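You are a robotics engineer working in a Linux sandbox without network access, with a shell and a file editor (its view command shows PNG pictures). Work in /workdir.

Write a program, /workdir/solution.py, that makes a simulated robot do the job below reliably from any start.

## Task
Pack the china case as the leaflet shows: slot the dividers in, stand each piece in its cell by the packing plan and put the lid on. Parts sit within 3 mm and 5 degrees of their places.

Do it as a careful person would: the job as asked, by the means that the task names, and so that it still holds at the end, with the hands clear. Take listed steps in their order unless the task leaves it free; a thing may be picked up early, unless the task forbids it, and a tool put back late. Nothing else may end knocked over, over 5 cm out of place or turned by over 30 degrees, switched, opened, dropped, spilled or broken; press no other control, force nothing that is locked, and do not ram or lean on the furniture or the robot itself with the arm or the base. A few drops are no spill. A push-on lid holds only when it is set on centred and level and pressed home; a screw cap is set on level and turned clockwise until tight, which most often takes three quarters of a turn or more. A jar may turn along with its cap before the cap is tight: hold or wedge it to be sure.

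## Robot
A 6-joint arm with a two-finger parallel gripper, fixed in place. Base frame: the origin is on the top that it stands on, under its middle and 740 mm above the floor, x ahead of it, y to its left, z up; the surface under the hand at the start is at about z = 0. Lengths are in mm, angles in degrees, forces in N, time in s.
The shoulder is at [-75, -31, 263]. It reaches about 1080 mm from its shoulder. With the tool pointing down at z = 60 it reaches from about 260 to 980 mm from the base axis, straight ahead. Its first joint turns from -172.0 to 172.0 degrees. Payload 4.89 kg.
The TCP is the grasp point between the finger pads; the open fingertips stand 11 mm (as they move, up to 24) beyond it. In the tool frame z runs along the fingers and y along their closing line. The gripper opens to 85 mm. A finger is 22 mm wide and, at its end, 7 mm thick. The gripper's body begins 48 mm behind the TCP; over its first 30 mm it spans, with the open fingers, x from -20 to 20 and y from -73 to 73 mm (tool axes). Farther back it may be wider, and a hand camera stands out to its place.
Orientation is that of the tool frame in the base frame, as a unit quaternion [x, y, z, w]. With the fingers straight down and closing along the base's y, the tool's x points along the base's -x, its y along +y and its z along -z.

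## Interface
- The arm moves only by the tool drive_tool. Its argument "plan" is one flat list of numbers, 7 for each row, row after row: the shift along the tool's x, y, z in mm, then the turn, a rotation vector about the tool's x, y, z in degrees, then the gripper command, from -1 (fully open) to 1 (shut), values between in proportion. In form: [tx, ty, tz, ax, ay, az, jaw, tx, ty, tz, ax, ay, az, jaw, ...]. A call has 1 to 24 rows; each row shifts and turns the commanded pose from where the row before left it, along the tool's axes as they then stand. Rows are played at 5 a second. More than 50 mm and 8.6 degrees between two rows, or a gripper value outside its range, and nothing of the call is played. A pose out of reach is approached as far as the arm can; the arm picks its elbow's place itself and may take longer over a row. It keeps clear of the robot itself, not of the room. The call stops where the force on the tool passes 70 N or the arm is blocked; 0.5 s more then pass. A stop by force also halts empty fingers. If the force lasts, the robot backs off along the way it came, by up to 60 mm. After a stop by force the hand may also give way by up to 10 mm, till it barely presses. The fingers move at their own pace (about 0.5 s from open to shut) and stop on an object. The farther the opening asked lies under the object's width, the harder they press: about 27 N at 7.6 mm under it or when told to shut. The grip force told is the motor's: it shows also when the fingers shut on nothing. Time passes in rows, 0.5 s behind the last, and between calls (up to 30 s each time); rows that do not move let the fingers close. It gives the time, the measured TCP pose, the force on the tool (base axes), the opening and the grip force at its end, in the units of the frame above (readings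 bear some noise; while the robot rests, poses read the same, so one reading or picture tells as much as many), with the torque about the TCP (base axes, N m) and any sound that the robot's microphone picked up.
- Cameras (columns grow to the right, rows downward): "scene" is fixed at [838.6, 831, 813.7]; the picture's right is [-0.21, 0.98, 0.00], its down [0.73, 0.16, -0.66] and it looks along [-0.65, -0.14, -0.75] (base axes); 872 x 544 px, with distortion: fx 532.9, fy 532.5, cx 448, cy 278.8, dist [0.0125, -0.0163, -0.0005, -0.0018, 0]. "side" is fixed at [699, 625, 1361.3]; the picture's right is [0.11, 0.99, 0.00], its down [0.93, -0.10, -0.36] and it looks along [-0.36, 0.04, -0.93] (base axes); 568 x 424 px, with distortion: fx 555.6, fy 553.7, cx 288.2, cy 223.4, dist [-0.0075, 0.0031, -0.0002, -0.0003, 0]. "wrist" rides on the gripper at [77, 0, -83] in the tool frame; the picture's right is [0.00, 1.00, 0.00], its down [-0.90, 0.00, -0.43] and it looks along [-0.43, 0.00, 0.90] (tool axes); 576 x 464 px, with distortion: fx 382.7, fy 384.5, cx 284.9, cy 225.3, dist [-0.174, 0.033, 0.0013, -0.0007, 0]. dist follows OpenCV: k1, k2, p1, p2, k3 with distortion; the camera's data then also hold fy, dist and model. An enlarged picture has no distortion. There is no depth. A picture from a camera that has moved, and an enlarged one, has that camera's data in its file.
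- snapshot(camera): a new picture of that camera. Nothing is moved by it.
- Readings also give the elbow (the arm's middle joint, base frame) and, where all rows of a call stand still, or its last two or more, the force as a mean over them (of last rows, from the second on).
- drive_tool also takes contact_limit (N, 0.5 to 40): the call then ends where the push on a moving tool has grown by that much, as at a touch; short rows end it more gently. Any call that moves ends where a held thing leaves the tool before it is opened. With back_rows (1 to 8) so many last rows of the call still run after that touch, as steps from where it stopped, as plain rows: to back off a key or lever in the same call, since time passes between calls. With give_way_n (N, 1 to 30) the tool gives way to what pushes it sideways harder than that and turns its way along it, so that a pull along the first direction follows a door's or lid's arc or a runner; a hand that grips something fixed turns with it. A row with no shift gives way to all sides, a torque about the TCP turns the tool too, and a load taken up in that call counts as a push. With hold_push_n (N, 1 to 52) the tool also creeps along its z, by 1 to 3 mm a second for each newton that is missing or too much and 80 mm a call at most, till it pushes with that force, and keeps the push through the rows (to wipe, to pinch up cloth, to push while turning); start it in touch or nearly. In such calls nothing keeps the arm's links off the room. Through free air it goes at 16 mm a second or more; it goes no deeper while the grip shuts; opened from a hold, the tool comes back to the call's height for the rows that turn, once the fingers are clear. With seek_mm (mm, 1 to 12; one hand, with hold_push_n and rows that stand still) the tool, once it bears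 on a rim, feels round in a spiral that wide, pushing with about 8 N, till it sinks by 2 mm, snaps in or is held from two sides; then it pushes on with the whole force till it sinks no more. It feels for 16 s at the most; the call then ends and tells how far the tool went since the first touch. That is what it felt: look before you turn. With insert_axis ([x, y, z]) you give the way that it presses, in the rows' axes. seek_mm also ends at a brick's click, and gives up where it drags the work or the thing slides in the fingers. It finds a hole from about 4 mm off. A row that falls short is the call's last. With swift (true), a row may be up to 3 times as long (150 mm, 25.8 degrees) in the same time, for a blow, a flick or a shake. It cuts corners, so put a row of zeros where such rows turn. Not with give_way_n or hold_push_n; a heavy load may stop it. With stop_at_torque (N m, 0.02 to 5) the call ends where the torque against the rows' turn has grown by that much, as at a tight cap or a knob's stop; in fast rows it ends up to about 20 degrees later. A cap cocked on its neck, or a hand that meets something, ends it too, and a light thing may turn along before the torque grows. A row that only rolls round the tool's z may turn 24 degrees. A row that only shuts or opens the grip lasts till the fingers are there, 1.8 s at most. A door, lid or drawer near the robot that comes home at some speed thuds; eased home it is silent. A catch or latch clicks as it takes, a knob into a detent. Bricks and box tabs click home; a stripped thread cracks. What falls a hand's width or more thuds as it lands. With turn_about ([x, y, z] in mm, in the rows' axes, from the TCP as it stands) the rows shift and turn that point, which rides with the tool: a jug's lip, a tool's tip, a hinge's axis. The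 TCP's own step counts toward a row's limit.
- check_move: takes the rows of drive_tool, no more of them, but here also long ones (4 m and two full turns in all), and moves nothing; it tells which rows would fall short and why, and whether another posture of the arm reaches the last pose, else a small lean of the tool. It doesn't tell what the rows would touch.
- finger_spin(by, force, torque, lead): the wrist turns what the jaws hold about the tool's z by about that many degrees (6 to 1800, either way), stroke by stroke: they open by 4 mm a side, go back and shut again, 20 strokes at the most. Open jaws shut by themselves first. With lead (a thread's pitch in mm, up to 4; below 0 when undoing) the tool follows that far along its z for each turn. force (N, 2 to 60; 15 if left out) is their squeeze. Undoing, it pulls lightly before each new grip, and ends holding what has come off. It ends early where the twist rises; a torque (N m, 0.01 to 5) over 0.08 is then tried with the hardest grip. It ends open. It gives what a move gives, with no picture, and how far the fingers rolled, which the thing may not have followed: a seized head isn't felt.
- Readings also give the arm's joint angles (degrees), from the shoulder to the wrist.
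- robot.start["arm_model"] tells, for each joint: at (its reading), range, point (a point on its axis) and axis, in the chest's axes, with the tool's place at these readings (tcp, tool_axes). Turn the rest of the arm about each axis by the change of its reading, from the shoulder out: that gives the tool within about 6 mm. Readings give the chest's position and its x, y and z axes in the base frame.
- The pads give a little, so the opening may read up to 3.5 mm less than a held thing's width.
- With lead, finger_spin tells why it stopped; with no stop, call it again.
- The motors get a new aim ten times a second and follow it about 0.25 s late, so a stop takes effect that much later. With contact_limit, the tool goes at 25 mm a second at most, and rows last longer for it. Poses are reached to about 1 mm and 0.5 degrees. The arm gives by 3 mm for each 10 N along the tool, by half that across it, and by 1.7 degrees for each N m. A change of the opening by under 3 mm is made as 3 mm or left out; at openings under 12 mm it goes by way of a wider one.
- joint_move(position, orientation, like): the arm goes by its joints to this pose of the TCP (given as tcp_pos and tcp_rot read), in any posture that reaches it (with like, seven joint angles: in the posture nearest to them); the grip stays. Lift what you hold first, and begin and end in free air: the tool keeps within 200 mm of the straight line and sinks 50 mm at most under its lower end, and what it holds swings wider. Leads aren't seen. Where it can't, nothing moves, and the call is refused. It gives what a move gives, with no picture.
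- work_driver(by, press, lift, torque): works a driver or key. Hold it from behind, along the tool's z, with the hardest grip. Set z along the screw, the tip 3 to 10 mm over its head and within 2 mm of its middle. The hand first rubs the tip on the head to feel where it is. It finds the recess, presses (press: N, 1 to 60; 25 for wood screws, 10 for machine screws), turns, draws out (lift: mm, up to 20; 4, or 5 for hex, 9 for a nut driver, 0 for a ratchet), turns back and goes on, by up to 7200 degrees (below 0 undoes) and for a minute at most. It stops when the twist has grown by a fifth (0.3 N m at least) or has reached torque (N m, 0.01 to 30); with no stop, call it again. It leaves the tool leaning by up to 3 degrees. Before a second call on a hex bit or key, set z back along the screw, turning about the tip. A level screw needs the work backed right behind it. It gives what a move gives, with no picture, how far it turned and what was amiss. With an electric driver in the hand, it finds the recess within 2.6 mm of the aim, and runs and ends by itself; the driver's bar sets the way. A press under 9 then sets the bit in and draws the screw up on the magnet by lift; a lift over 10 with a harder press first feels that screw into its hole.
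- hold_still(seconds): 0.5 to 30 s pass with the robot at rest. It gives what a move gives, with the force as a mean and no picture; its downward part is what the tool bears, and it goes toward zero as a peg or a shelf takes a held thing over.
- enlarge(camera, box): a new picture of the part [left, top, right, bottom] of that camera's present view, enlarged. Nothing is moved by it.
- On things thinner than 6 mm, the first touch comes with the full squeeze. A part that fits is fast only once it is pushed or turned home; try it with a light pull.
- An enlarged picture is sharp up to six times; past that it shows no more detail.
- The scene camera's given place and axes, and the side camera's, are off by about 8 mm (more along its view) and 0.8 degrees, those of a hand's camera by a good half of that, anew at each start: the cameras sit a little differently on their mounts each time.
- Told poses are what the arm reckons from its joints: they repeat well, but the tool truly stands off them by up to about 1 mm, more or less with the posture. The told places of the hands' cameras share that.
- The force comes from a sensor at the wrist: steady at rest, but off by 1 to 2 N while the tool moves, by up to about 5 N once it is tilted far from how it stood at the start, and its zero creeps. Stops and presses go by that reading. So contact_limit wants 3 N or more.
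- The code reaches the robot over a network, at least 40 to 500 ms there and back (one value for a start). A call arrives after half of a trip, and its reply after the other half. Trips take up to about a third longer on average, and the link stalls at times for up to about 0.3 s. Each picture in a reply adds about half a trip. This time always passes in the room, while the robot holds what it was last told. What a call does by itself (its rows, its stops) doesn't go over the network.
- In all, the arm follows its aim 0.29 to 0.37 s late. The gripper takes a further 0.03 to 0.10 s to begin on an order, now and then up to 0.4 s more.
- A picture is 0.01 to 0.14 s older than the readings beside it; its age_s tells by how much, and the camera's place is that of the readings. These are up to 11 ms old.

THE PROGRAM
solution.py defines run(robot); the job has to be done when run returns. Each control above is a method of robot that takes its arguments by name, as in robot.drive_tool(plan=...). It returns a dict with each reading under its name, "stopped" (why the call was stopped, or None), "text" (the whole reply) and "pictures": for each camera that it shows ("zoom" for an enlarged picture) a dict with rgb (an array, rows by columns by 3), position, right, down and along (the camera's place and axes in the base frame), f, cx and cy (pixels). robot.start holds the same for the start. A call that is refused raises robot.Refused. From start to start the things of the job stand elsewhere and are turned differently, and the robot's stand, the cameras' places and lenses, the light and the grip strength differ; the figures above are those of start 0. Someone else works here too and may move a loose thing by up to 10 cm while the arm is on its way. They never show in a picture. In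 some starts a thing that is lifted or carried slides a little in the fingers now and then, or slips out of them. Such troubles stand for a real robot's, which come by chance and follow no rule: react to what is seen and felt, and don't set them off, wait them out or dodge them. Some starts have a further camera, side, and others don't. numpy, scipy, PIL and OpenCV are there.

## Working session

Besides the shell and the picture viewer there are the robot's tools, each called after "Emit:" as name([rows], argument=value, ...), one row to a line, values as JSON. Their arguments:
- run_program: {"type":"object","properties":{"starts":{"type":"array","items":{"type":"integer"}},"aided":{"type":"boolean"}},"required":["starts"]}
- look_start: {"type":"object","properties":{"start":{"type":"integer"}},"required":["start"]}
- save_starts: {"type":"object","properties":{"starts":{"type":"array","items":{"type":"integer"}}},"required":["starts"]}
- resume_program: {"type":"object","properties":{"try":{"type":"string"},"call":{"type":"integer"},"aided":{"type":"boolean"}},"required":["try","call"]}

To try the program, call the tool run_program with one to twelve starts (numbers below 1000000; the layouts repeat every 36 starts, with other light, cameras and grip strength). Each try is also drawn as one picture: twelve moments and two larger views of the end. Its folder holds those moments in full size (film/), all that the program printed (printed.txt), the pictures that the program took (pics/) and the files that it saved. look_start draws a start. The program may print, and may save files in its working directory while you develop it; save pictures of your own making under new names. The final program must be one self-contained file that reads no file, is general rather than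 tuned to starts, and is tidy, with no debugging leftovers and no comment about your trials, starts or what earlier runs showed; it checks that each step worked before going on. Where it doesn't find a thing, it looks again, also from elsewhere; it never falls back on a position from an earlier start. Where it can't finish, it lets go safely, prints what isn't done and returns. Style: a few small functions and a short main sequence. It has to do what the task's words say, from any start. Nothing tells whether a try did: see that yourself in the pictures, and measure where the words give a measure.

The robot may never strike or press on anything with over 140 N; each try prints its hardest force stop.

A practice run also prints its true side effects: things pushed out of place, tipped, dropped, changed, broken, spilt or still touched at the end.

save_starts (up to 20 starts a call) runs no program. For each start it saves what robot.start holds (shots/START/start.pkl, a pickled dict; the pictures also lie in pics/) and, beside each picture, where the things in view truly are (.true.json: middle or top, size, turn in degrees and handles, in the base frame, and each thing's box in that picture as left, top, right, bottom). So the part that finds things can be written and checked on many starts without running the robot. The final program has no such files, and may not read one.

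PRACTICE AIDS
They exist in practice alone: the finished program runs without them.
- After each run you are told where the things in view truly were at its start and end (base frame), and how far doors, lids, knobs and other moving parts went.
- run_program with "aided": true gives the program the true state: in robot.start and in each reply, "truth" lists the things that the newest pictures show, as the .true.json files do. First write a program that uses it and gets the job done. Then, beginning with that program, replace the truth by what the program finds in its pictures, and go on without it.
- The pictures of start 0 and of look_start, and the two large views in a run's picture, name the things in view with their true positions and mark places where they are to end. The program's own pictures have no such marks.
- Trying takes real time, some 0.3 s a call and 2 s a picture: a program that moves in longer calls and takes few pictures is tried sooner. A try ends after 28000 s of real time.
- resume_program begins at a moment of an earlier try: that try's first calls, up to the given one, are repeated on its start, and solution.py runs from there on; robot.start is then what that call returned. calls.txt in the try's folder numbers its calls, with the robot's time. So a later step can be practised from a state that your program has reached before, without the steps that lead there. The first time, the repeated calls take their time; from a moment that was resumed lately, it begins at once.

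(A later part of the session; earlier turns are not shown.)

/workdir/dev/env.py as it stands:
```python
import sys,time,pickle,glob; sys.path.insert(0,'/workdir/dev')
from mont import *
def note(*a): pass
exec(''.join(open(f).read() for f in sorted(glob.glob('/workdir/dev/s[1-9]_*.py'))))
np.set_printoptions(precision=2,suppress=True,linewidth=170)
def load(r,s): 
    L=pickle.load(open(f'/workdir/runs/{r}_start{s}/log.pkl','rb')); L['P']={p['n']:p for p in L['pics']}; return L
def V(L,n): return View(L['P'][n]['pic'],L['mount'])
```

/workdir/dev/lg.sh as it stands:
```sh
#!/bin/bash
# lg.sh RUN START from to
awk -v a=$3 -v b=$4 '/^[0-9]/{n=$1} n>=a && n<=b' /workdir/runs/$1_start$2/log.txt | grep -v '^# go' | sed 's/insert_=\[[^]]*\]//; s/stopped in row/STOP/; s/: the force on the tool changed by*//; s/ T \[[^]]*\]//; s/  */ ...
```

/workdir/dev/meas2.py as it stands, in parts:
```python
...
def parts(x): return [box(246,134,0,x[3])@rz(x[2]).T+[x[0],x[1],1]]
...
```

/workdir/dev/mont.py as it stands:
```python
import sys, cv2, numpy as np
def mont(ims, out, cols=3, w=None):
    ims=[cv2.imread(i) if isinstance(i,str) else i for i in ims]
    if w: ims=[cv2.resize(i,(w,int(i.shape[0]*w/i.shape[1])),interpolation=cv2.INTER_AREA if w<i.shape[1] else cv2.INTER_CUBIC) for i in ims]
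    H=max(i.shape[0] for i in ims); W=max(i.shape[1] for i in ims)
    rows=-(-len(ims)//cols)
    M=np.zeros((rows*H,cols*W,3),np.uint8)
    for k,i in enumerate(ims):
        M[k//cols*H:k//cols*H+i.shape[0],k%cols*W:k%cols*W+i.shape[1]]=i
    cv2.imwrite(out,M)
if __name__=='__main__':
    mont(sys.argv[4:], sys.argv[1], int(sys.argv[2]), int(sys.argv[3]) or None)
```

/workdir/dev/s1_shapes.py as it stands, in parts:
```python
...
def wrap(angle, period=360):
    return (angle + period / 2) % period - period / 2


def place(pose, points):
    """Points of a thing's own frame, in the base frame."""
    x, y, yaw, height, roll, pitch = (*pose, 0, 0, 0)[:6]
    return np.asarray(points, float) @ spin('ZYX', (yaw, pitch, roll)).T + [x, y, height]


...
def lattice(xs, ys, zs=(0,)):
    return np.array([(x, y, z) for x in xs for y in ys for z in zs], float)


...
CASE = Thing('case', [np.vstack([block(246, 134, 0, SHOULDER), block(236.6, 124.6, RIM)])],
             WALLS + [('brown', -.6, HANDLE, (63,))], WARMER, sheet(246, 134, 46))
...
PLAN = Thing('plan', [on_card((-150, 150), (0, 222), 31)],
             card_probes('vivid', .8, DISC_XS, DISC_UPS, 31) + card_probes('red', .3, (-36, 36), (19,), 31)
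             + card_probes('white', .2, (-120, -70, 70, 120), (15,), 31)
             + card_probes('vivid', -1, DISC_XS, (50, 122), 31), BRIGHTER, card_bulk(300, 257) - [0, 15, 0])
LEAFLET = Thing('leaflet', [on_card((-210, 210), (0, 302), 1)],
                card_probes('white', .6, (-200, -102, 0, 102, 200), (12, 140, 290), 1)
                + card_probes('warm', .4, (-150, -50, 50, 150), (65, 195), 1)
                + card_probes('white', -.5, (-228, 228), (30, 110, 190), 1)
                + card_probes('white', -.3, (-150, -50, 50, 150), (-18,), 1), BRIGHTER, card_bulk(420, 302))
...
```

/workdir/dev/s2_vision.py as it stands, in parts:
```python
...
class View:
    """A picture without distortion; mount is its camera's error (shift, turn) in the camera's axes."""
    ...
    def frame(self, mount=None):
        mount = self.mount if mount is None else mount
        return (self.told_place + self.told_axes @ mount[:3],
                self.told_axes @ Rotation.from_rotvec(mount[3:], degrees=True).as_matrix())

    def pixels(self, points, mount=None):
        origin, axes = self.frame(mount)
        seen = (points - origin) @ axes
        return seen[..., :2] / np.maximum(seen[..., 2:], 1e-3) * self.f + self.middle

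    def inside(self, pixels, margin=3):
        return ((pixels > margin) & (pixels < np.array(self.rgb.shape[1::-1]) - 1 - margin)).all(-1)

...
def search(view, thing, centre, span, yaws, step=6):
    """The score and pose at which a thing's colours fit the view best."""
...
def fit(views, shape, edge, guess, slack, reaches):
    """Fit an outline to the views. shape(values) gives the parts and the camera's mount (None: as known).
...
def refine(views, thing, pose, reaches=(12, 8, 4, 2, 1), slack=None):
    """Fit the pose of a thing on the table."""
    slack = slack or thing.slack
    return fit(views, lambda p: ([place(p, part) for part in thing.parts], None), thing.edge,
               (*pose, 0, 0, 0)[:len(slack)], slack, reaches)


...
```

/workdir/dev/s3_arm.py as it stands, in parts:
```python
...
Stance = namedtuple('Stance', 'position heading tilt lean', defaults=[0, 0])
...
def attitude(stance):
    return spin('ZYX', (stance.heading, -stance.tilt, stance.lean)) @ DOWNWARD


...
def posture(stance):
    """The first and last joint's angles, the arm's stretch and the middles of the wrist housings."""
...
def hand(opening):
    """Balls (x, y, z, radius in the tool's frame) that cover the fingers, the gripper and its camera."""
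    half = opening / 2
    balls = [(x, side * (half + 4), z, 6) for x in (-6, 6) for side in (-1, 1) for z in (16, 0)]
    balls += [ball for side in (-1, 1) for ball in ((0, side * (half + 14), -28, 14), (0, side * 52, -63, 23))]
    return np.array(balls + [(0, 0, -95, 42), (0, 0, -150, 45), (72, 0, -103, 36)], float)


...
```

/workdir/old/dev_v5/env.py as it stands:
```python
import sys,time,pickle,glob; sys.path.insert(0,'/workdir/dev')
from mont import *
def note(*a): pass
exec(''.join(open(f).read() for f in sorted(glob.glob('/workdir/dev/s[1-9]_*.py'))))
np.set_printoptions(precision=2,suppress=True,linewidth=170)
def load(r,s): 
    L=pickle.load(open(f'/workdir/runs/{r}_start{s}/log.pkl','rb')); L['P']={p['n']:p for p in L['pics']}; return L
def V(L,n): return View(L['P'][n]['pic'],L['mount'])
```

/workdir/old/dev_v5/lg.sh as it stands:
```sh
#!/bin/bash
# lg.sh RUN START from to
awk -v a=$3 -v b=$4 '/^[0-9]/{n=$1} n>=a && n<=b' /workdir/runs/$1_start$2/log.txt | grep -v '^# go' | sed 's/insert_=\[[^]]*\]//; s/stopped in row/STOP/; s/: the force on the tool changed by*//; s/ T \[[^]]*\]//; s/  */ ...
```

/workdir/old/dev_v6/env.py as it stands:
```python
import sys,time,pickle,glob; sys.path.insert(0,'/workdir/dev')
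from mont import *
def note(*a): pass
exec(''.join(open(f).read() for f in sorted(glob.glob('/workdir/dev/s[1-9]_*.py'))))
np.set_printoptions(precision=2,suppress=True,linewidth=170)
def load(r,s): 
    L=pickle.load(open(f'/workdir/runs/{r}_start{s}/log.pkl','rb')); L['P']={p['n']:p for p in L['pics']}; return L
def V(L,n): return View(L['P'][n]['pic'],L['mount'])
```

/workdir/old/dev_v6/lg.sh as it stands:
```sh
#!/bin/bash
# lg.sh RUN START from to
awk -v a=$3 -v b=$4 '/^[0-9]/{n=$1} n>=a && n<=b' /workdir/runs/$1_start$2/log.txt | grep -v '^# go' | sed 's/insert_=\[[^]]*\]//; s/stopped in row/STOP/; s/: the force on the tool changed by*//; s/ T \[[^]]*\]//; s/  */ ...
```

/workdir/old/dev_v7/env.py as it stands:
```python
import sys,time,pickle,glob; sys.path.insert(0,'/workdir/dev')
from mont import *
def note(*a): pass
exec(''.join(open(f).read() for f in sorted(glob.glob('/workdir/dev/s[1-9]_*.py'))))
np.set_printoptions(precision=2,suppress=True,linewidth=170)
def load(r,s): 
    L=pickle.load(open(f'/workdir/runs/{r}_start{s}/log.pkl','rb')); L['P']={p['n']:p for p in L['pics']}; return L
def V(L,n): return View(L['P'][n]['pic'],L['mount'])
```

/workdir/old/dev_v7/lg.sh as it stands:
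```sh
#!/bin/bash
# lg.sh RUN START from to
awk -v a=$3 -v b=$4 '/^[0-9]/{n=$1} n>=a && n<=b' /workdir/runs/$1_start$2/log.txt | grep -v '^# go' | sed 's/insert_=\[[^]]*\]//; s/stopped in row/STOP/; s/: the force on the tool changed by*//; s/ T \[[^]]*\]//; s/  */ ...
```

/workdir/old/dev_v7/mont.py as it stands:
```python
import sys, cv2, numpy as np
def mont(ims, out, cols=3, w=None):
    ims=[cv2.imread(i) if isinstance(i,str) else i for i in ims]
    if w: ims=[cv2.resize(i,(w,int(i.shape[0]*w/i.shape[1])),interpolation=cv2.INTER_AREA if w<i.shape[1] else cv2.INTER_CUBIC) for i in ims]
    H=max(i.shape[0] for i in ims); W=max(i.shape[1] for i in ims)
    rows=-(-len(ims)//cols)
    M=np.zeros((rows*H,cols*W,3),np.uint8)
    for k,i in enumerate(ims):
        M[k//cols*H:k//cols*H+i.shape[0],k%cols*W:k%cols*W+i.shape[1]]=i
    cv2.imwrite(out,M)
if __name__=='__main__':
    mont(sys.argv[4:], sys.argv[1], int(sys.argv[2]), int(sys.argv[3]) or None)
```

View /workdir/runs/040_start64/film.png

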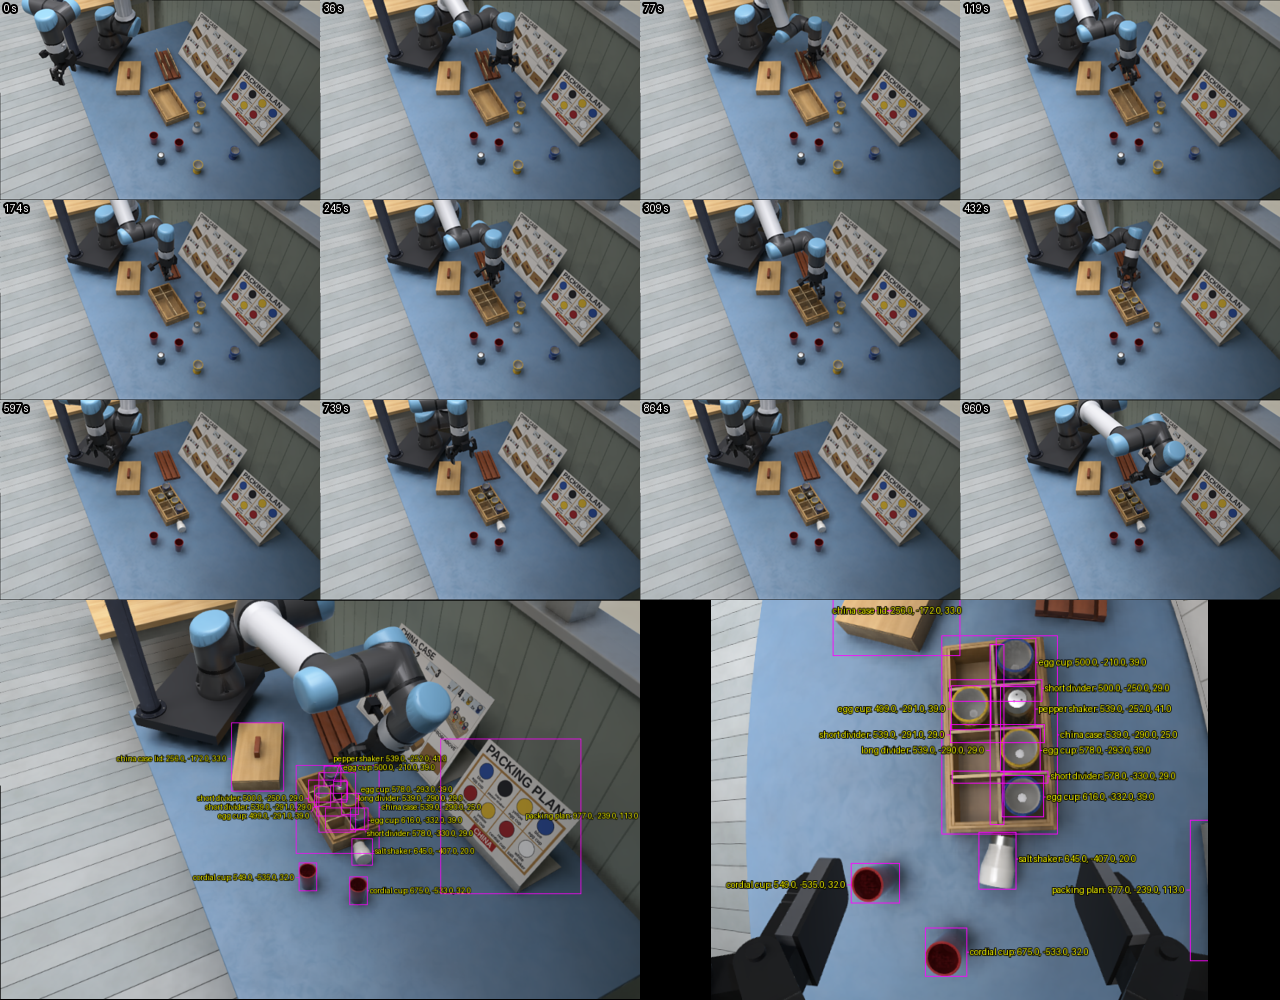

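```bash
cd /workdir && dev/lg.sh 040 64 410 492 130 | grep -v '^# NO' | grep '^#\|STOP\|gripp\|held' | head -50; echo ======; dev/lg.sh 040 64 493 850 130 | grep 'approach\|WARN\|STOP' | head -30
```

```text
# gripped salt shaker
417 t487 r6 [ 729.4 -402.7 148.3] h43.8 F [0.7, 0.4, -0.3] o 0.0 STOP 5: the held thing left the tool; th 
# SETBACK the salt shaker slipped out of the fingers
# pin case [1.67 1.67 1.67] [ 537.4 -291.1 313.8]
# sits [-7.8 6.4] white 0.18 0.15
# guess fallen salt shaker 1.07 [ 657. -415. 300.]
# guess fallen salt shaker 0.87 [1017. -367. 145.]
# guess fallen salt shaker 0.86 [ 969. -325. 145.]
# pin fallen salt shaker [1.34 1.53 1.3 ] [ 642.9 -406.4 126.5]
# WARN tight [-0.]
# approach [ 633. -389. 33.] [127. 30. 12.]
489 t563 r9 contact=4 [ 633.2 -389.3 63.4] h132.2 F [2.3, -1.4, 0.7] o 49.1 STOP 5 
# SETBACK something is in the way at the salt shaker
======
# WARN tight [-2.]
# approach [ 651. -404. 33.] [217. -10. -12.]
562 t651 r10 contact=4 [ 650.6 -403.7 53.6] h-141.3 F [1.1, -0.4, 0.8] o 82.5 STOP 8 
# WARN tight [-2.]
# approach [ 635. -416. 33.] [36. 10. 12.]
633 t724 r10 contact=4 [ 634.9 -416.2 53.7] h38.7 F [1.3, -0.7, 1.9] o 82.5 STOP 8 
# WARN tight [-1.]
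# approach [ 651. -404. 33.] [36. 10. 12.]
704 t799 r10 contact=4 [ 650.3 -403.6 52.8] h38.4 F [0.8, -0.9, 1.8] o 82.5 STOP 8 
# WARN tight [-1.]
# approach [ 636. -414. 33.] [36. 0. 12.]
775 t877 r10 contact=4 [ 636.5 -413.9 52.1] h36.0 F [1.1, -0.9, 1.5] o 82.5 STOP 8 
# WARN tight [-0.]
# approach [ 633. -389. 33.] [306. -30. -12.]
846 t954 r10 contact=4 [ 632.9 -390. 63.2] h-47.6 F [3.3, -2.6, -0.6] o 49.6 STOP 5 
```

```bash
cd /workdir && dev/lg.sh 040 63 296 470 170 | grep -v '^# NO' | grep '^#\|STOP\|pic\|stopped' | head -70
```

```text
298 pic wrist 
# pin case [1.98 1.98 1.98] [ 588.6 -173.2 310.7]
# sits [-3.7 -7.8] yellow 0.44 0.24
# approach [ 764. -255. 69.] [41. 0. 0.]
304 pic wrist 
# SETBACK the fingers missed the yellow egg cup
314 pic wrist 
319 pic wrist 
# pin case [1.97 1.97 1.97] [ 588.7 -173.3 310.6]
# sits [-2.3 -6.7] yellow 0.42 0.19
# approach [ 835. -316. 69.] [41. 0. 0.]
325 pic wrist 
# gripped yellow egg cup
334 pic wrist | egg cup [ -0.1 -0. -38.5] yaw -3 tilt 1
# still [-0. -0.25 0.06] [0.81]
# slid yellow egg cup [ 0.2 -0. 0.2 -0. ] 0.88 0
338 t580 r10 contact=3 [ 549.5 -171.2 77.1] h85.7 F [-0.8, -0.2, -0.2] o 43.2 STOP 7 | egg cup [ 0.2 0.5 -38.1] yaw -3 tilt 1
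# placed 0.3
345 pic wrist 
# pin case [2. 2. 2.] [ 588.5 -173.2 310.7]
# sits [-0.4 -1.3] yellow 0.92 0.95
349 pic wrist 
# pin case [2. 2. 2.] [ 588.5 -173.1 310.7]
# sits [-7.2 2.1] yellow 0.3 0.32
# approach [ 891. -465. 68.] [101. -20. 0.]
355 pic wrist 
# gripped yellow egg cup
359 t606 r6 [ 890.4 -464.6 134.6] h100.6 F [-1.5, -1.4, -0.1] o 0.0 STOP 5: the held thing left the tool; th 
# SETBACK the yellow egg cup slipped out of the fingers
367 pic wrist 
372 pic wrist 
# pin case [1.93 1.93 1.93] [ 587.9 -173.6 310.9]
# sits [6.9 6.7] yellow 0.38 0.32
387 pic wrist 
390 pic wrist 
393 pic wrist 
396 pic wrist 
399 pic wrist 
402 pic wrist 
405 pic wrist 
408 pic wrist 
411 pic wrist 
414 pic wrist 
417 pic wrist 
419 pic scene 
# guess fallen yellow egg cup 0.97 [ 914. -489. 285.]
# guess fallen yellow egg cup 0.46 [806. -75. 135.]
423 pic wrist 
# pin fallen yellow egg cup [0.12 1.8 1.12] [ 911.7 -519.7 291. ]
427 pic wrist 
# pin fallen yellow egg cup [1.85 1.85 1.13] [ 911.7 -520. 290.9]
428 pic scene 
# approach [ 918. -536. 31.] [471. -45. 0.]
# gripped yellow egg cup
444 t743 r11 contact=3 [ 520.6 -358.9 30.3] h-9.0 F [1.4, -1.5, -1.1] o 42.8 STOP 9 | egg cup [19.5 1. -9.3] yaw 85 tilt 86
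# placed -0.7
448 pic scene 
# guess fallen yellow egg cup 1.02 [ 530. -339. 180.]
# guess fallen yellow egg cup 0.47 [212. 195. 60.]
452 pic wrist 
# pin fallen yellow egg cup [1.76 1.75 1.17] [ 538.8 -362.1 172.2]
453 pic scene 
# approach [ 504. -357. 30.] [172. -50. 0.]
# gripped yellow egg cup
466 t784 r19 contact=4 [725.8 -0.4 93.1] h-167.8 F [0.8, -1.4, -1.2] o 42.8 STOP 18 | egg cup [ 6.8 -0.8 -37.1] yaw 34 tilt 1
# SETBACK something is in the way of the yellow egg cup
```

```bash
cd /workdir && dev/lg.sh 040 63 461 472 200; dev/lg.sh 040 63 552 556 200;  dev/lg.sh 040 63 305 308 200; grep -h 'glimpse\|pieces\|calib' runs/040_start63/log.txt; grep -o "('leaflet[^)]*)\|('packing[^)]*)" runs/040_start63/log.txt; python3 - <<'E'
exec(open('/workdir/dev/env.py').read())
L=load('040',63); print(L['poses'])
for p in L['pics'][:2]: print([(t['name'],t['centre'],t['yaw']) for t in p['truth'] if t['name'] in('leaflet','packing plan')])
E
ls runs/040_start63/film
```

```text
461 t771 r1 [ 504.4 -357.2 30.1] h172.3 F [-4.0, 0.2, 0.3] o 42.8 | egg cup [-35.9 -0. -9.1] yaw 85 tilt 86
# gripped yellow egg cup
462 t773 r7 [ 503.3 -357.3 169.7] h172.2 F [-3.6, 0.2, -1.6] o 42.8 | egg cup [-36. -0.2 -9.7] yaw 85 tilt 86
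465 t779 r15 [724.4 -0.6 170.9] h-167.8 F [0.5, -1.6, -0.9] o 42.8 | egg cup [ 6.6 0. -36.9] yaw 34 tilt 0
466 t784 r19 contact=4 [725.8 -0.4 93.1] h-167.8 F [0.8, -1.4, -1.2] o 42.8 STOP 18 | egg cup [ 6.8 -0.8 -37.1] yaw 34 tilt 1
# SETBACK something is in the way of the yellow egg cup
467 t786 r1 [725.6 0.8 93.2] h-167.9 F [1.1, -1.5, -1.1] o 42.8 | egg cup [ 6.6 -0.6 -37.2] yaw 34 tilt 1
468 t788 r8 [724.7 0.4 170. ] h-167.9 F [0.9, -1.4, -1.6] o 42.8 | egg cup [ 6.8 -0. -37. ] yaw 34 tilt 1
470 t793 r15 [ 503.4 -356.7 171.2] h172.2 F [-3.7, 0.3, -2.0] o 42.8 | egg cup [-37. 0.3 -9.2] yaw 85 tilt 86
471 t798 r24 contact=6 [ 504.5 -357.3 101.1] h172.2 F [-3.8, 0.3, -0.6] o 42.8 | egg cup [-36.8 -0.3 -9.1] yaw 84 tilt 86
472 t804 r24 contact=6 [ 505.9 -357.5 31.6] h172.4 F [-3.5, 0.3, -0.6] o 42.8 | egg cup [-36.4 -0.3 -9.6] yaw 84 tilt 86
554 t931 r15 [724.6 0.2 169.3] h-167.7 F [0.5, -2.0, -1.8] o 43.2 | egg cup [ 6.7 -0.2 -38.3] yaw 34 tilt 1
555 t936 r19 contact=4 [725.1 -0.1 88.4] h-167.7 F [0.4, -1.3, -1.7] o 42.8 STOP 19 | egg cup [ 7.3 0.3 -38.4] yaw 34 tilt 1
# SETBACK something is in the way of the yellow egg cup
556 t937 r1 [725.2 -0.2 88.3] h-167.9 F [0.6, -1.5, -1.2] o 42.8 | egg cup [ 7.4 0.2 -38.3] yaw 34 tilt 1
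305 t532 r1 [ 764. -254. 114.7] h40.9 F [-0.6, -0.8, -0.3] o 61.2 
306 t535 r10 contact=4 [ 765. -255.4 68.4] h40.9 F [-0.7, -0.6, -0.2] o 61.2 
307 t537 r1 [ 765. -255.3 68.4] h40.9 F [-0.8, -0.5, -0.1] o 0.0 
# SETBACK the fingers missed the yellow egg cup
308 t538 r1 [ 765. -255.3 68.4] h40.9 F [-0.6, -0.6, -0.2] o 14.0 
# glimpse plan 1.13 [ 992. -117.  320.]
# glimpse leaflet 0.87 [680. 171. 320.]
# glimpse lid 0.9 [362.  63. 135.]
# glimpse rack 0.97 [530. 147. 145.]
# glimpse case 0.83 [ 590. -165.  130.]
# calibrate [ 589.04 -173.53  130.44] [-4.79 -2.55  1.8   0.03 -0.34 -0.31] [1.   1.   1.   0.9  1.   1.   0.86 0.99 0.89 0.91]
# pieces yellow(764,-255) red(805,-172) blue(652,-60) yellow(893,-471) white(851,-382) red(857,-223) dark(756,-379) blue(944,-348)
{'plan': array([ 991.6 , -117.41,  320.  ]), 'leaflet': array([679.6 , 170.59, 320.  ]), 'rack': array([526.9 , 136.69, 144.76]), 'case': array([ 588.7 , -173.21,  310.64])}
[]
[]
00_0s.png
01_52s.png
02_108s.png
03_173s.png
04_280s.png
05_444s.png
06_678s.png
07_841s.png
08_1042s.png
09_1285s.png
10_1583s.png
11_1857s.png
```

View /workdir/runs/040_start63/film.png

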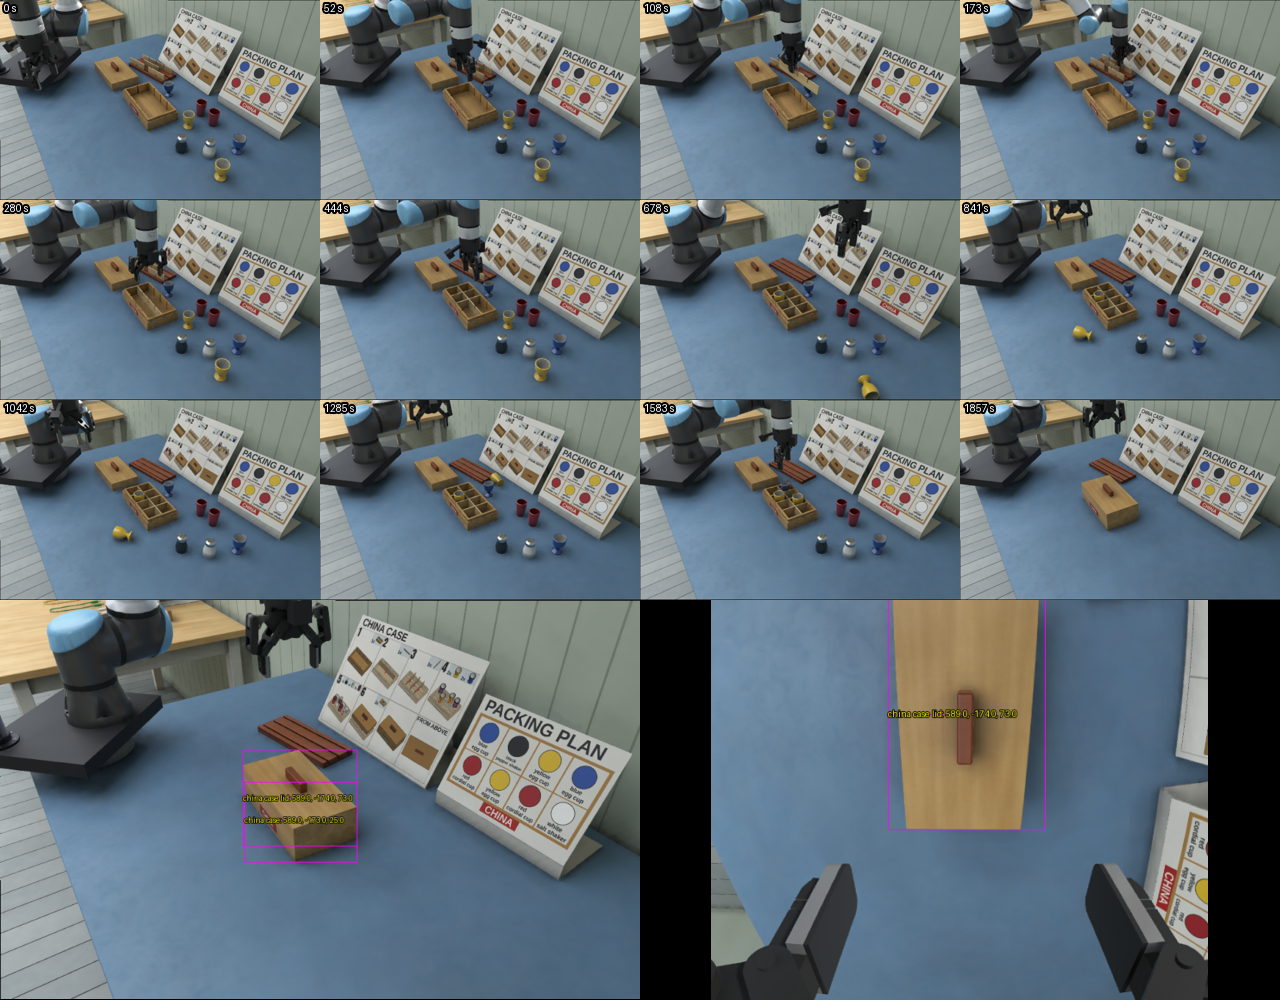

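```bash
cd /workdir && dev/lg.sh 040 63 642 643 200; dev/lg.sh 040 63 725 742 170 | grep -v '^# NO'; python3 - <<'E'
exec(open('/workdir/dev/env.py').read())
L=load('040',63)
S={(t['name'],tuple(t['centre']),t['yaw'],tuple(t['size'])) for p in L['pics'] for t in p['truth'] or [] if t['name'] in('leaflet','packing plan')}
print(S)
for nm,th in(('leaflet',LEAFLET),('plan',PLAN)): print(nm,place(L['poses'][nm],th.parts[0]).mean(0))
s=Stance(np.array([725.8,-.4,90]),-167.8,36.5)
for nm,th in(('leaflet',LEAFLET),('plan',PLAN)):
    T=cKDTree(place(L['poses'][nm],th.bulk)); b=hand(43); m=np.vstack([s.position+b[:,:3]@attitude(s).T,posture(s)[3]]); print(nm,(T.query(m)[0]-np.r_[b[:,3],50,50,50]).round())
print(m[-4:])
E
```

```text
642 t1081 r15 [725.1 0.3 168.6] h-168.1 F [0.6, -2.5, -1.4] o 42.8 | egg cup [ 7.2 -0.2 -37.6] yaw 34 tilt 1
643 t1086 r19 contact=4 [724.5 -1. 85.3] h-168.1 F [0.8, -2.2, -1.7] o 42.8 STOP 19 | egg cup [ 7.5 -0.6 -37.3] yaw 34 tilt 1
# SETBACK something is in the way of the yellow egg cup
726 t1228 r15 [727.2 -2.4 169.9] h-167.7 F [-0.1, -1.5, -1.1] o 42.8 | egg cup [ 7.2 -0.9 -38.9] yaw 34 tilt 1
727 t1233 r19 contact=4 [723.7 0.6 78.2] h-167.2 F [-0.7, -2.9, 1.1] o 42.8 | egg cup [ 6.9 0.1 -39.2] yaw 34 tilt 1
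728 t1234 r10 contact=3 [723.8 0.6 76.6] h-167.2 F [0.5, -2.0, -1.9] o 42.8 STOP 3 | egg cup [ 7. 0.1 -38.6] yaw 34 tilt 1
# placed 6.0
729 t1236 r1 [723.9 0.5 76.6] h-167.0 F [0.6, -1.8, -1.3] o 53.3 
730 t1238 r5 [723.6 0.6 170.3] h-167.1 F [0.8, -1.3, -1.5] o 53.3 
# approach [718. -1. 69.] [-167. 0. 0.]
732 t1240 r1 [723.7 0.6 170. ] h-167.0 F [1.0, -1.3, -1.6] o 61.2 
734 t1242 r5 [717.5 -1.2 170.2] h-167.0 F [0.0, -0.1, -1.1] o 61.2 
735 t1244 r2 [717.4 -0.9 119.6] h-167.1 F [0.1, -0.5, -0.9] o 61.2 
736 pic wrist 
737 t1245 r1 [715.7 -2.2 114.2] h-167.1 F [-0.7, 0.2, -0.6] o 61.2 
738 t1248 r10 contact=4 [715.8 -2.2 68.7] h-166.6 F [-0.4, -0.1, -0.4] o 61.2 
739 t1250 r1 [715.8 -2.1 69.1] h-166.6 F [0.2, 0.5, -0.9] o 42.5 | egg cup [ -1.2 0.2 -38.1] yaw 36 tilt 0
# gripped yellow egg cup
740 t1252 r6 [715.8 -1.9 156. ] h-167.1 F [0.0, 0.0, -1.7] o 0.0 STOP 6: the held thing left the tool; th 
# SETBACK the yellow egg cup slipped out of the fingers
741 t1254 r1 [715.6 -1.8 156. ] h-167.1 F [0.1, -0.2, -1.7] o 0.0 
742 t1255 r1 [715.6 -1.8 156. ] h-167.1 F [0.1, -0.2, -1.3] o 14.0 
{('leaflet', (749.0, 183.0, 133.0), -45.0, (420.0, 193.0, 265.0)), ('leaflet', (753.0, 187.0, 133.0), -44.0, (420.0, 193.0, 265.0)), ('packing plan', (1034.0, -109.0, 113.0), -41.0, (300.0, 153.0, 226.0)), ('leaflet', (754.0, 188.0, 133.0), -44.0, (420.0, 193.0, 265.0)), ('leaflet', (757.0, 191.0, 133.0), -43.0, (420.0, 193.0, 265.0)), ('leaflet', (755.0, 189.0, 133.0), -43.0, (420.0, 193.0, 265.0))}
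leaflet [726.65 226.67 133.07]
plan [1026.19  -76.18  128.08]
leaflet [108. 107. 135. 135.  97.  97. 125. 124.  88.  70. 126. 125.  78.  74.  23.  68. 133. 233.]
plan [163. 158. 148. 144. 153. 148. 137. 132. 140. 127. 122. 107.  81.  64.  18.  41. 116. 203.]
[[842.25  24.78 129.97]
 [866.5   30.02 284.53]
 [785.14  40.62 341.71]
 [767.83 -92.25 341.71]]
```

```bash
cd /workdir && cat > dev/c_cards.py <<'E'
exec(open('/workdir/dev/env.py').read())
out={}
for d in sorted(glob.glob('/workdir/runs/0[234]*')):
    if d.split('/')[-1][:3]<'029': continue
    try: L=pickle.load(open(d+'/log.pkl','rb'))
    except Exception: continue
    T={}
    for p in L['pics']:
        for t in p['truth'] or []:
            if t['name'] in('leaflet','packing plan'): T.setdefault(t['name'].split()[-1],(t['centre'],t['yaw']))
    pics=[p for p in L['pics'][:16]]
    out[int(d.split('start')[-1])]=dict(truth=T,pics=[dict(camera=p['camera'],pic=p['pic']) for p in pics if p['tag']!='calibrate'][:13],mount=L['mount'],poses=L['poses'])
pickle.dump(out,open('/workdir/dev/cards.pkl','wb')); print(len(out))
for nm,th in(('leaflet',LEAFLET),('plan',PLAN)):
    E=[]
    for s,o in out.items():
        if nm in o['truth'] and nm in o['poses']:
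            c,y=o['truth'][nm]; p=o['poses'][nm]; E.append([s,*place((0,0,-y),[p[0]-c[0],p[1]-c[1],0])[:2],wrap(p[2]-y)])
        elif nm not in o['poses']: print(s,nm,'not found')
    E=np.array(E); print(nm,len(E),'median',np.median(E[:,1:],0)); print(np.percentile(E[:,1:],(0,5,25,75,95,100),0).T)
E
python3 dev/c_cards.py
```

```text
80
leaflet 80 median [ -0.35 -93.24   0.  ]
[[ -40.3   -16.61   -6.04    6.36   21.26   35.7 ]
 [-123.9  -113.72 -101.9   -85.71  -79.06  -57.85]
 [  -3.     -2.     -1.      1.25    4.      5.  ]]
plan 79 median [ -2.18 -70.1    0.  ]
[[ -34.47  -28.98  -12.99    8.25   17.61   28.91]
 [-104.69  -93.7   -80.93  -63.55  -47.95  -34.16]
 [  -5.     -4.     -1.      1.5     3.1     5.  ]]
```

```bash
cd /workdir && cat > dev/t_cards.py <<'E'
exec(open('/workdir/dev/env.py').read())
from multiprocessing import Pool
O=pickle.load(open('/workdir/dev/cards.pkl','rb'))
OFF={'leaflet':93,'plan':70}
def err(o,nm,p):
    c,y=o['truth'][nm]; e=place((0,0,-y),[p[0]-c[0],p[1]-c[1],0])[:2]; return [e[0],e[1]+OFF[nm],wrap(p[2]-y)]
def one(s):
    o=O[s]; out=[]
    fixed=[View(p['pic'],np.zeros(6)) for p in o['pics'] if p['camera']!='wrist']
    W=[View(p['pic'],o['mount']) for p in o['pics'] if p['camera']=='wrist']
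    for nm,th in(('leaflet',LEAFLET),('plan',PLAN)):
        if nm not in o['truth'] or nm not in o['poses']: continue
        g=o['poses'][nm]
        a,_,ma=refine(fixed[:1],th,g,(30,20,12,6,3))
        def shows(v):
            c=place(a,th.parts[0]); org,ax=v.frame()
            return ((c-org)@ax[:,2]).min()>30 and v.inside(v.pixels(c)).any()
        vs=[v for v in W if shows(v)]
        b,d,mb=refine(vs,th,a,(25,16,8,4,2)) if vs else (a,np.zeros(3),[0])
        out.append([s,nm=='plan',*err(o,nm,g),*err(o,nm,a),ma[0],*err(o,nm,b),np.mean(mb),len(vs)])
    return out
if __name__=='__main__':
    R=np.array(sum(Pool(2).map(one,list(O)),[])); np.save('/tmp/R.npy',R)
    for k in(0,1):
        r=R[R[:,1]==k]; print(['leaflet','plan'][k]); print(np.percentile(r[:,2:],(0,5,25,50,75,95,100),0).round(1))
E
time python3 dev/t_cards.py
```

```text
leaflet
[[-40.3 -30.9  -3.  -46.7 -35.5  -3.7   0.2 -53.  -49.4  -4.7   0.1   3. ]
 [-16.6 -20.7  -2.  -33.8 -24.9  -1.4   0.3 -30.1  -2.6  -0.4   0.3   4. ]
 [ -6.   -8.9  -1.  -16.3 -11.1  -0.6   0.6  -0.3  -1.2  -0.1   0.4   4. ]
 [ -0.3  -0.2   0.   -1.8   1.7   0.1   0.8   0.3  -0.5   0.    0.5   6. ]
 [  6.4   7.3   1.2  11.6  11.7   0.7   0.9   1.2   0.2   0.2   0.6   6. ]
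 [ 21.3  13.9   4.   24.1  27.7   1.7   1.   21.6   2.2   0.5   0.8   7. ]
 [ 35.7  35.2   5.   36.   41.4   2.8   1.   51.2  68.    8.1   0.8   7. ]]
plan
[[-34.5 -34.7  -5.  -38.7 -30.4  -3.4   0.3 -34.3 -36.9  -3.6   0.    2. ]
 [-29.  -23.7  -4.  -27.8 -25.2  -1.3   0.5 -27.5 -25.1  -1.1   0.    2. ]
 [-13.  -10.9  -1.  -13.7 -16.   -0.7   0.8  -4.3  -5.   -0.2   0.    5. ]
 [ -2.2  -0.1   0.   -1.8  -0.1   0.    0.9   0.7  -2.4   0.1   0.3   6. ]
 [  8.3   6.5   1.5   8.7   7.5   0.7   1.   10.2   1.9   0.6   0.5   7. ]
 [ 17.6  22.1   3.1  22.4  25.7   1.8   1.   19.1  35.6   2.3   0.6   7. ]
 [ 28.9  35.8   5.   54.8  30.2   9.8   1.   61.5  47.9  12.4   0.6   8. ]]
real	0m17.390s
user	0m32.146s
sys	0m1.324s
```

```bash
cd /workdir && cat > dev/t_cards2.py <<'E'
exec(open('/workdir/dev/env.py').read())
from multiprocessing import Pool
import re
O=pickle.load(open('/workdir/dev/cards.pkl','rb'))
OFF={'leaflet':93,'plan':70}
def err(o,nm,p):
    c,y=o['truth'][nm]; e=place((0,0,-y),[p[0]-c[0],p[1]-c[1],0])[:2]; return [e[0],e[1]+OFF[nm],wrap(p[2]-y)]
def one(s):
    o=O[s]; out=[]
    d=sorted(glob.glob('/workdir/runs/0[234]*_start%d'%s))[-1]
    case=np.array(re.search(r'calibrate \[([^\]]*)\]',open(d+'/log.txt').read())[1].split(),float)
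    v=View(o['pics'][0]['pic'],np.zeros(6)); assert o['pics'][0]['camera']=='scene'
    seen=refine([v],CASE,search(v,CASE,case,40,[case[2]])[1])[0]
    mount,_,mc=fit([v],lambda m:([place(case,CASE.parts[0])],m),CASE.edge,np.zeros(6),(8,8,8,.8,.8,.8),(40,30,20,12,6,3,2))
    g0={nm:o['poses'].get(nm) for nm in OFF}
    for nm,th in(('leaflet',LEAFLET),('plan',PLAN)):
        if nm not in o['truth'] or nm not in o['poses']: continue
        v.mount=np.zeros(6); g=o['poses'][nm]; a=refine([v],th,g,(20,12,6,3))[0]; a=a+[*(case-seen)[:2],wrap(case[2]-seen[2],180)*0]
        v.mount=mount
        g=search(v,th,g,60,g[2]+np.arange(-6,7,2),4)[1]
        b,_,mb=refine([v],th,g,(20,12,6,3))
        out.append([s,nm=='plan',mc[0],*err(o,nm,a),*err(o,nm,g),*err(o,nm,b),mb[0]])
    return out
if __name__=='__main__':
    R=np.array(sum(Pool(2).map(one,list(O)),[])); np.save('/tmp/R.npy',R)
    for k in(0,1):
        r=R[R[:,1]==k]; print(['leaflet','plan'][k]); print(np.percentile(r[:,2:],(0,5,25,50,75,95,100),0).round(1))
    print(R[abs(R[:,10])+3.6*abs(R[:,11])>18].round(1))
E
time python3 dev/t_cards2.py
```

```text
leaflet
[[  0.8 -45.7 -45.9  -4.1 -31.7 -10.2  -6.   -7.6  -8.9  -4.8   0.2]
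 [  0.9 -17.6 -16.8  -1.4 -14.2  -8.8  -4.   -5.4  -0.4  -0.8   0.6]
 [  1.   -4.3  -6.   -0.6  -7.9  -2.9  -1.   -3.5   1.4  -0.1   0.8]
 [  1.    0.4  -0.6   0.1  -3.7   1.2   0.   -2.5   2.1   0.    0.9]
 [  1.    5.3   4.3   0.6   4.5   4.8   1.2  -1.4   3.2   0.2   1. ]
 [  1.   21.9  11.3   2.6  15.7   9.5   4.    6.4   6.5   0.6   1. ]
 [  1.   59.4  68.5   4.7  50.8  19.5   6.   52.9  11.7   2.8   1. ]]
plan
[[  0.8 -32.2 -18.4  -5.3  -8.1 -18.   -6.  -33.  -16.1  -6.1   0.2]
 [  0.9 -14.  -11.5  -1.5  -5.4  -6.3  -4.   -1.9  -3.4  -0.6   0.6]
 [  1.   -4.2  -7.   -0.7  -2.6  -2.   -1.    0.3  -1.7  -0.2   0.8]
 [  1.   -0.7  -2.3   0.1  -0.1   0.5   0.    1.5  -0.6   0.1   0.9]
 [  1.    3.4   2.6   0.8   1.6   2.7   2.    2.7   1.2   0.3   1. ]
 [  1.   11.   11.4   2.    9.6   6.7   4.    7.8   3.3   0.7   1. ]
 [  1.   15.9  31.    9.4  45.7  28.    5.   47.7  51.7   2.2   1. ]]
[[4039.     0.     0.8    6.7   -3.5   -0.3   50.8   -0.8   -5.    52.9   -4.9   -4.8    0.2]
 [4039.     1.     0.8   -0.2   -9.8   -0.7   45.7  -18.    -6.    47.7  -16.1   -5.3    0.5]
 [4054.     1.     0.8  -24.3  -18.4    0.8   -8.1   28.    -5.   -33.    51.7   -6.1    0.2]
 [  68.     0.     0.9    0.8   -6.    -0.2   21.4   -9.3    0.    29.    -8.9    2.8    0.4]
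 [  69.     1.     0.8    0.1    3.9    1.9    9.9   25.3    4.     3.4   22.9    0.1    0.3]]
real	0m8.258s
user	0m14.290s
sys	0m1.157s
```

```bash
cd /workdir && cat > dev/t_cards3.py <<'E'
exec(open('/workdir/dev/env.py').read())
from multiprocessing import Pool
import re
O=pickle.load(open('/workdir/dev/cards.pkl','rb'))
OFF={'leaflet':95,'plan':70}
def err(o,nm,p):
    c,y=o['truth'][nm]; e=place((0,0,-y),[p[0]-c[0],p[1]-c[1],0])[:2]; return [e[0],e[1]+OFF[nm],wrap(p[2]-y)]
def align(view, case):
    fits = [fit([view], lambda mount: ([place(case, CASE.parts[0])], mount), CASE.edge, (0, 0, 0, *turn), (8, 8, 8, 1, 1, 1), (12, 8, 4, 2))
            for turn in lattice(*[(-1.6, -.8, 0, .8, 1.6)] * 2)]
    mount, _, met = max(fits, key=lambda found: found[2][0] - .03*np.linalg.norm(found[0][3:]))
    view.mount[:] = mount
    return met[0]
def one(s):
    o=O[s]; out=[]
    d=sorted(glob.glob('/workdir/runs/0[234]*_start%d'%s))[-1]
    case=np.array(re.search(r'calibrate \[([^\]]*)\]',open(d+'/log.txt').read())[1].split(),float)
    V=[View(p['pic'],np.zeros(6)) for p in o['pics'][:2] if p['camera']!='wrist']
    M=[align(v,case) for v in V]
    for nm,th in(('leaflet',LEAFLET),('plan',PLAN)):
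        if nm not in o['truth'] or nm not in o['poses']: continue
        g=o['poses'][nm]
        for k,v in enumerate(V):
            sc,g1=search(v,th,g,90,g[2]+np.arange(-10,11,2))
            b,_,mb=refine([v],th,g1,(20,12,6,3))
            out.append([s,nm=='plan',k,M[k],sc,*err(o,nm,b),mb[0]])
    return out
if __name__=='__main__':
    R=np.array(sum(Pool(2).map(one,list(O)),[])); np.save('/tmp/R.npy',R)
    for k in(0,1):
      for c in(0,1):
        r=R[(R[:,1]==k)&(R[:,2]==c)]; print(['leaflet','plan'][k],c,len(r)); print(np.percentile(r[:,3:],(0,5,50,95,100),0).round(2))
    print(R[abs(R[:,6])+3.6*abs(R[:,7])>14].round(2))
E
time python3 dev/t_cards3.py
```

```text
leaflet 0 80
[[  0.82   0.58 -27.18  -9.8   -5.13   0.23]
 [  0.93   0.65  -5.6    2.27  -0.75   0.6 ]
 [  1.     0.84  -2.65   4.18   0.03   0.93]
 [  1.     0.89   2.24   8.12   0.5    1.  ]
 [  1.     0.97  69.3   10.99   0.62   1.  ]]
leaflet 1 80
[[  0.29   0.47  -8.36  -3.68  -0.66   0.38]
 [  0.57   0.66  -4.3    0.47  -0.42   0.56]
 [  1.     0.89  -1.28   3.64   0.17   1.  ]
 [  1.     0.96   1.17   6.61   0.97   1.  ]
 [  1.     0.98 104.84  13.34   2.39   1.  ]]
plan 0 79
[[ 0.82  0.64 -4.64 -4.27 -0.94  0.56]
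 [ 0.93  1.07 -1.55 -3.13 -0.62  0.71]
 [ 1.    1.11  1.5  -0.78  0.1   0.91]
 [ 1.    1.14  7.18  2.92  0.96  1.  ]
 [ 1.    1.14 21.12  4.46  2.65  1.  ]]
plan 1 79
[[  0.29   0.53 -16.12 -63.38  -0.69   0.11]
 [  0.57   0.9   -0.33  -4.58  -0.46   0.69]
 [  1.     1.07   2.25  -1.23   0.13   1.  ]
 [  1.     1.11   4.54   2.26   0.62   1.  ]
 [  1.     1.14   7.95   6.06   5.17   1.  ]]
[[3029.      0.      0.      0.96    0.66   69.3    -9.8    -5.13    0.23]
 [4036.      0.      1.      0.75    0.71   -8.36   13.34    0.91    0.71]
 [4048.      1.      1.      1.      0.53  -16.12  -63.38    5.17    0.11]]
real	0m44.861s
user	1m25.703s
sys	0m1.171s
```

```bash
cd /workdir && n=$(grep -n -i 'passed\|70 N\|over 70\|force on the tool' runs/040_start70/log.txt | grep -v contact= | head -3 | cut -c1-220); echo "$n"; k=$(echo "$n" | head -1 | cut -d: -f2 | cut -d' ' -f1); dev/lg.sh 040 70 $((k-6)) $((k+3)) 190; echo ====; dev/lg.sh 040 63 76 94 170 | grep -v NO
```

```text
157:179 t252 r1  [ 528.3 -200.2   50.8] h99.1 F [0.5, 0.1, -0.4] T [0.0, 0.08, 0.01] o 7.5 stopped in row 1: the force on the tool passed its 
173 t237 r2 [ 527.5 -199.2 170.3] h99.4 F [0.1, -0.6, -0.3] o 4.1 | short divider [-25.2 -0.4 -22.3] yaw -0 tilt 0
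174 t241 r14 contact=4 [ 527.3 -199.3 104.6] h99.4 F [-0.3, 0.0, 0.1] o 4.1 | short divider [-26.1 -0.4 -21.6] yaw -0 tilt 0
175 t242 r2 [ 527.3 -200.1 104.8] h98.9 F [0.6, -0.5, -0.5] o 4.1 | short divider [-25.2 0.2 -21.8] yaw 0 tilt 1
176 t243 r2 [ 528.4 -199.7 105.3] h99.2 F [0.1, -0.4, 0.2] o 4.1 | short divider [-25.6 0.5 -22.3] yaw -0 tilt 0
177 t249 r24 contact=3 [ 528.6 -199.8 59.7] h99.1 F [-0.5, -0.6, -0.2] o 4.1 | short divider [-25.4 0.6 -21.7] yaw -0 tilt 0
178 t251 r5 contact=3 [ 528.2 -200.2 50.8] h99.1 F [0.1, -0.4, 0.4] o 4.1 STOP 5 | long divider [-25.1 0.2 -21.8] yaw 90 tilt 0
# seated -0.2
179 t252 r1 [ 528.3 -200.2 50.8] h99.1 F [0.5, 0.1, -0.4] o 7.5 STOP 1: the force on the tool passed its 
180 t254 r6 [ 528.2 -199.9 171.2] h99.1 F [0.3, 0.0, -1.0] o 13.9 
181 t255 r1 [ 528.2 -199.9 171.3] h99.1 F [0.1, 0.0, -1.0] o 0.0 
====
79 t108 r24 [ 597.8 -120. 169.8] h-34.7 F [-0.2, 0.1, -0.5] o 4.0 | long divider [ 29. 0.6 -30.8] yaw -0 tilt 8
80 t110 r2 [ 599.9 -141.4 168.8] h-49.5 F [-0.4, 0.2, -0.4] o 4.0 | long divider [ 29.6 -0.1 -30.8] yaw -0 tilt 8
81 pic wrist | long divider [ 28.8 0.5 -30.8] yaw -0 tilt 8
# still [ 0.01 -0.14 0.02] [0.87]
# slid long divider [-1. -0. 0. 0.] 0.43 0
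83 t112 r1 [ 570.8 -152.4 170.9] h-49.5 F [-0.2, -0.2, -0.6] o 4.0 | long divider [ 28.9 0.6 -30.9] yaw -0 tilt 8
84 t116 r14 contact=4 [ 569.8 -150.8 104.5] h-49.5 F [-0.4, -0.5, 0.2] o 4.0 | long divider [ 29.4 0.2 -30.5] yaw -0 tilt 8
85 t117 r2 [ 570.4 -151.1 105.3] h-49.9 F [-0.1, -0.2, 0.1] o 4.0 | long divider [ 28.7 0.1 -31.3] yaw -0 tilt 9
86 t118 r2 [ 570.7 -151.7 105.3] h-49.4 F [-0.2, 0.1, -0.4] o 4.0 | long divider [ 28.8 -0.6 -31.3] yaw 0 tilt 8
87 t122 r24 contact=3 [ 571. -151.7 80.7] h-49.5 F [0.2, 0.3, 0.7] o 4.0 STOP 15 | long divider [ 29.3 -0. -30.7] yaw -0 tilt 8
88 t128 r24 hold_pu=3.5 [ 571. -151.8 80.7] h-49.7 F [-0.3, 0.1, 2.9] o 4.0 | long divider [ 28.5 0.8 -30.7] yaw -0 tilt 8
89 t129 r16 contact=3 [ 571. -151.8 80.6] h-49.8 F [0.3, -0.9, 0.2] o 4.0 STOP 2 | long divider [ 29.2 0.2 -30.6] yaw -0 tilt 8
# wiggled 1 29.6
90 t135 r24 hold_pu=3.5 [ 570.1 -151.8 80.3] h-49.4 F [-3.6, 0.4, 5.9] o 4.0 | long divider [ 29.2 -0.1 -31.3] yaw -1 tilt 9
91 t136 r16 contact=3 [ 570. -151.9 80.2] h-49.3 F [0.3, -0.5, 0.3] o 4.0 STOP 2 | long divider [ 29.1 -0. -31.2] yaw 0 tilt 9
# wiggled 1.6 29.2
92 t142 r24 hold_pu=3.5 [ 569.7 -150.9 79.3] h-49.5 F [-4.8, 2.9, 6.5] o 4.0 | long divider [ 28.7 -0.4 -31.3] yaw 1 tilt 10
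93 t144 r16 contact=3 [ 569.8 -150.8 79.3] h-49.5 F [0.2, 0.1, 0.5] o 4.0 STOP 3 | long divider [ 28.7 -0.6 -31.3] yaw 1 tilt 10
# wiggled 2.4 28.3
# seated 28.3
# SETBACK the long divider does not go into its slots
94 t145 r1 [ 570.1 -150.7 79.3] h-49.6 F [-2.7, 2.6, 1.3] o 4.0 | long divider [ 29.2 -0. -31.3] yaw -0 tilt 10
```

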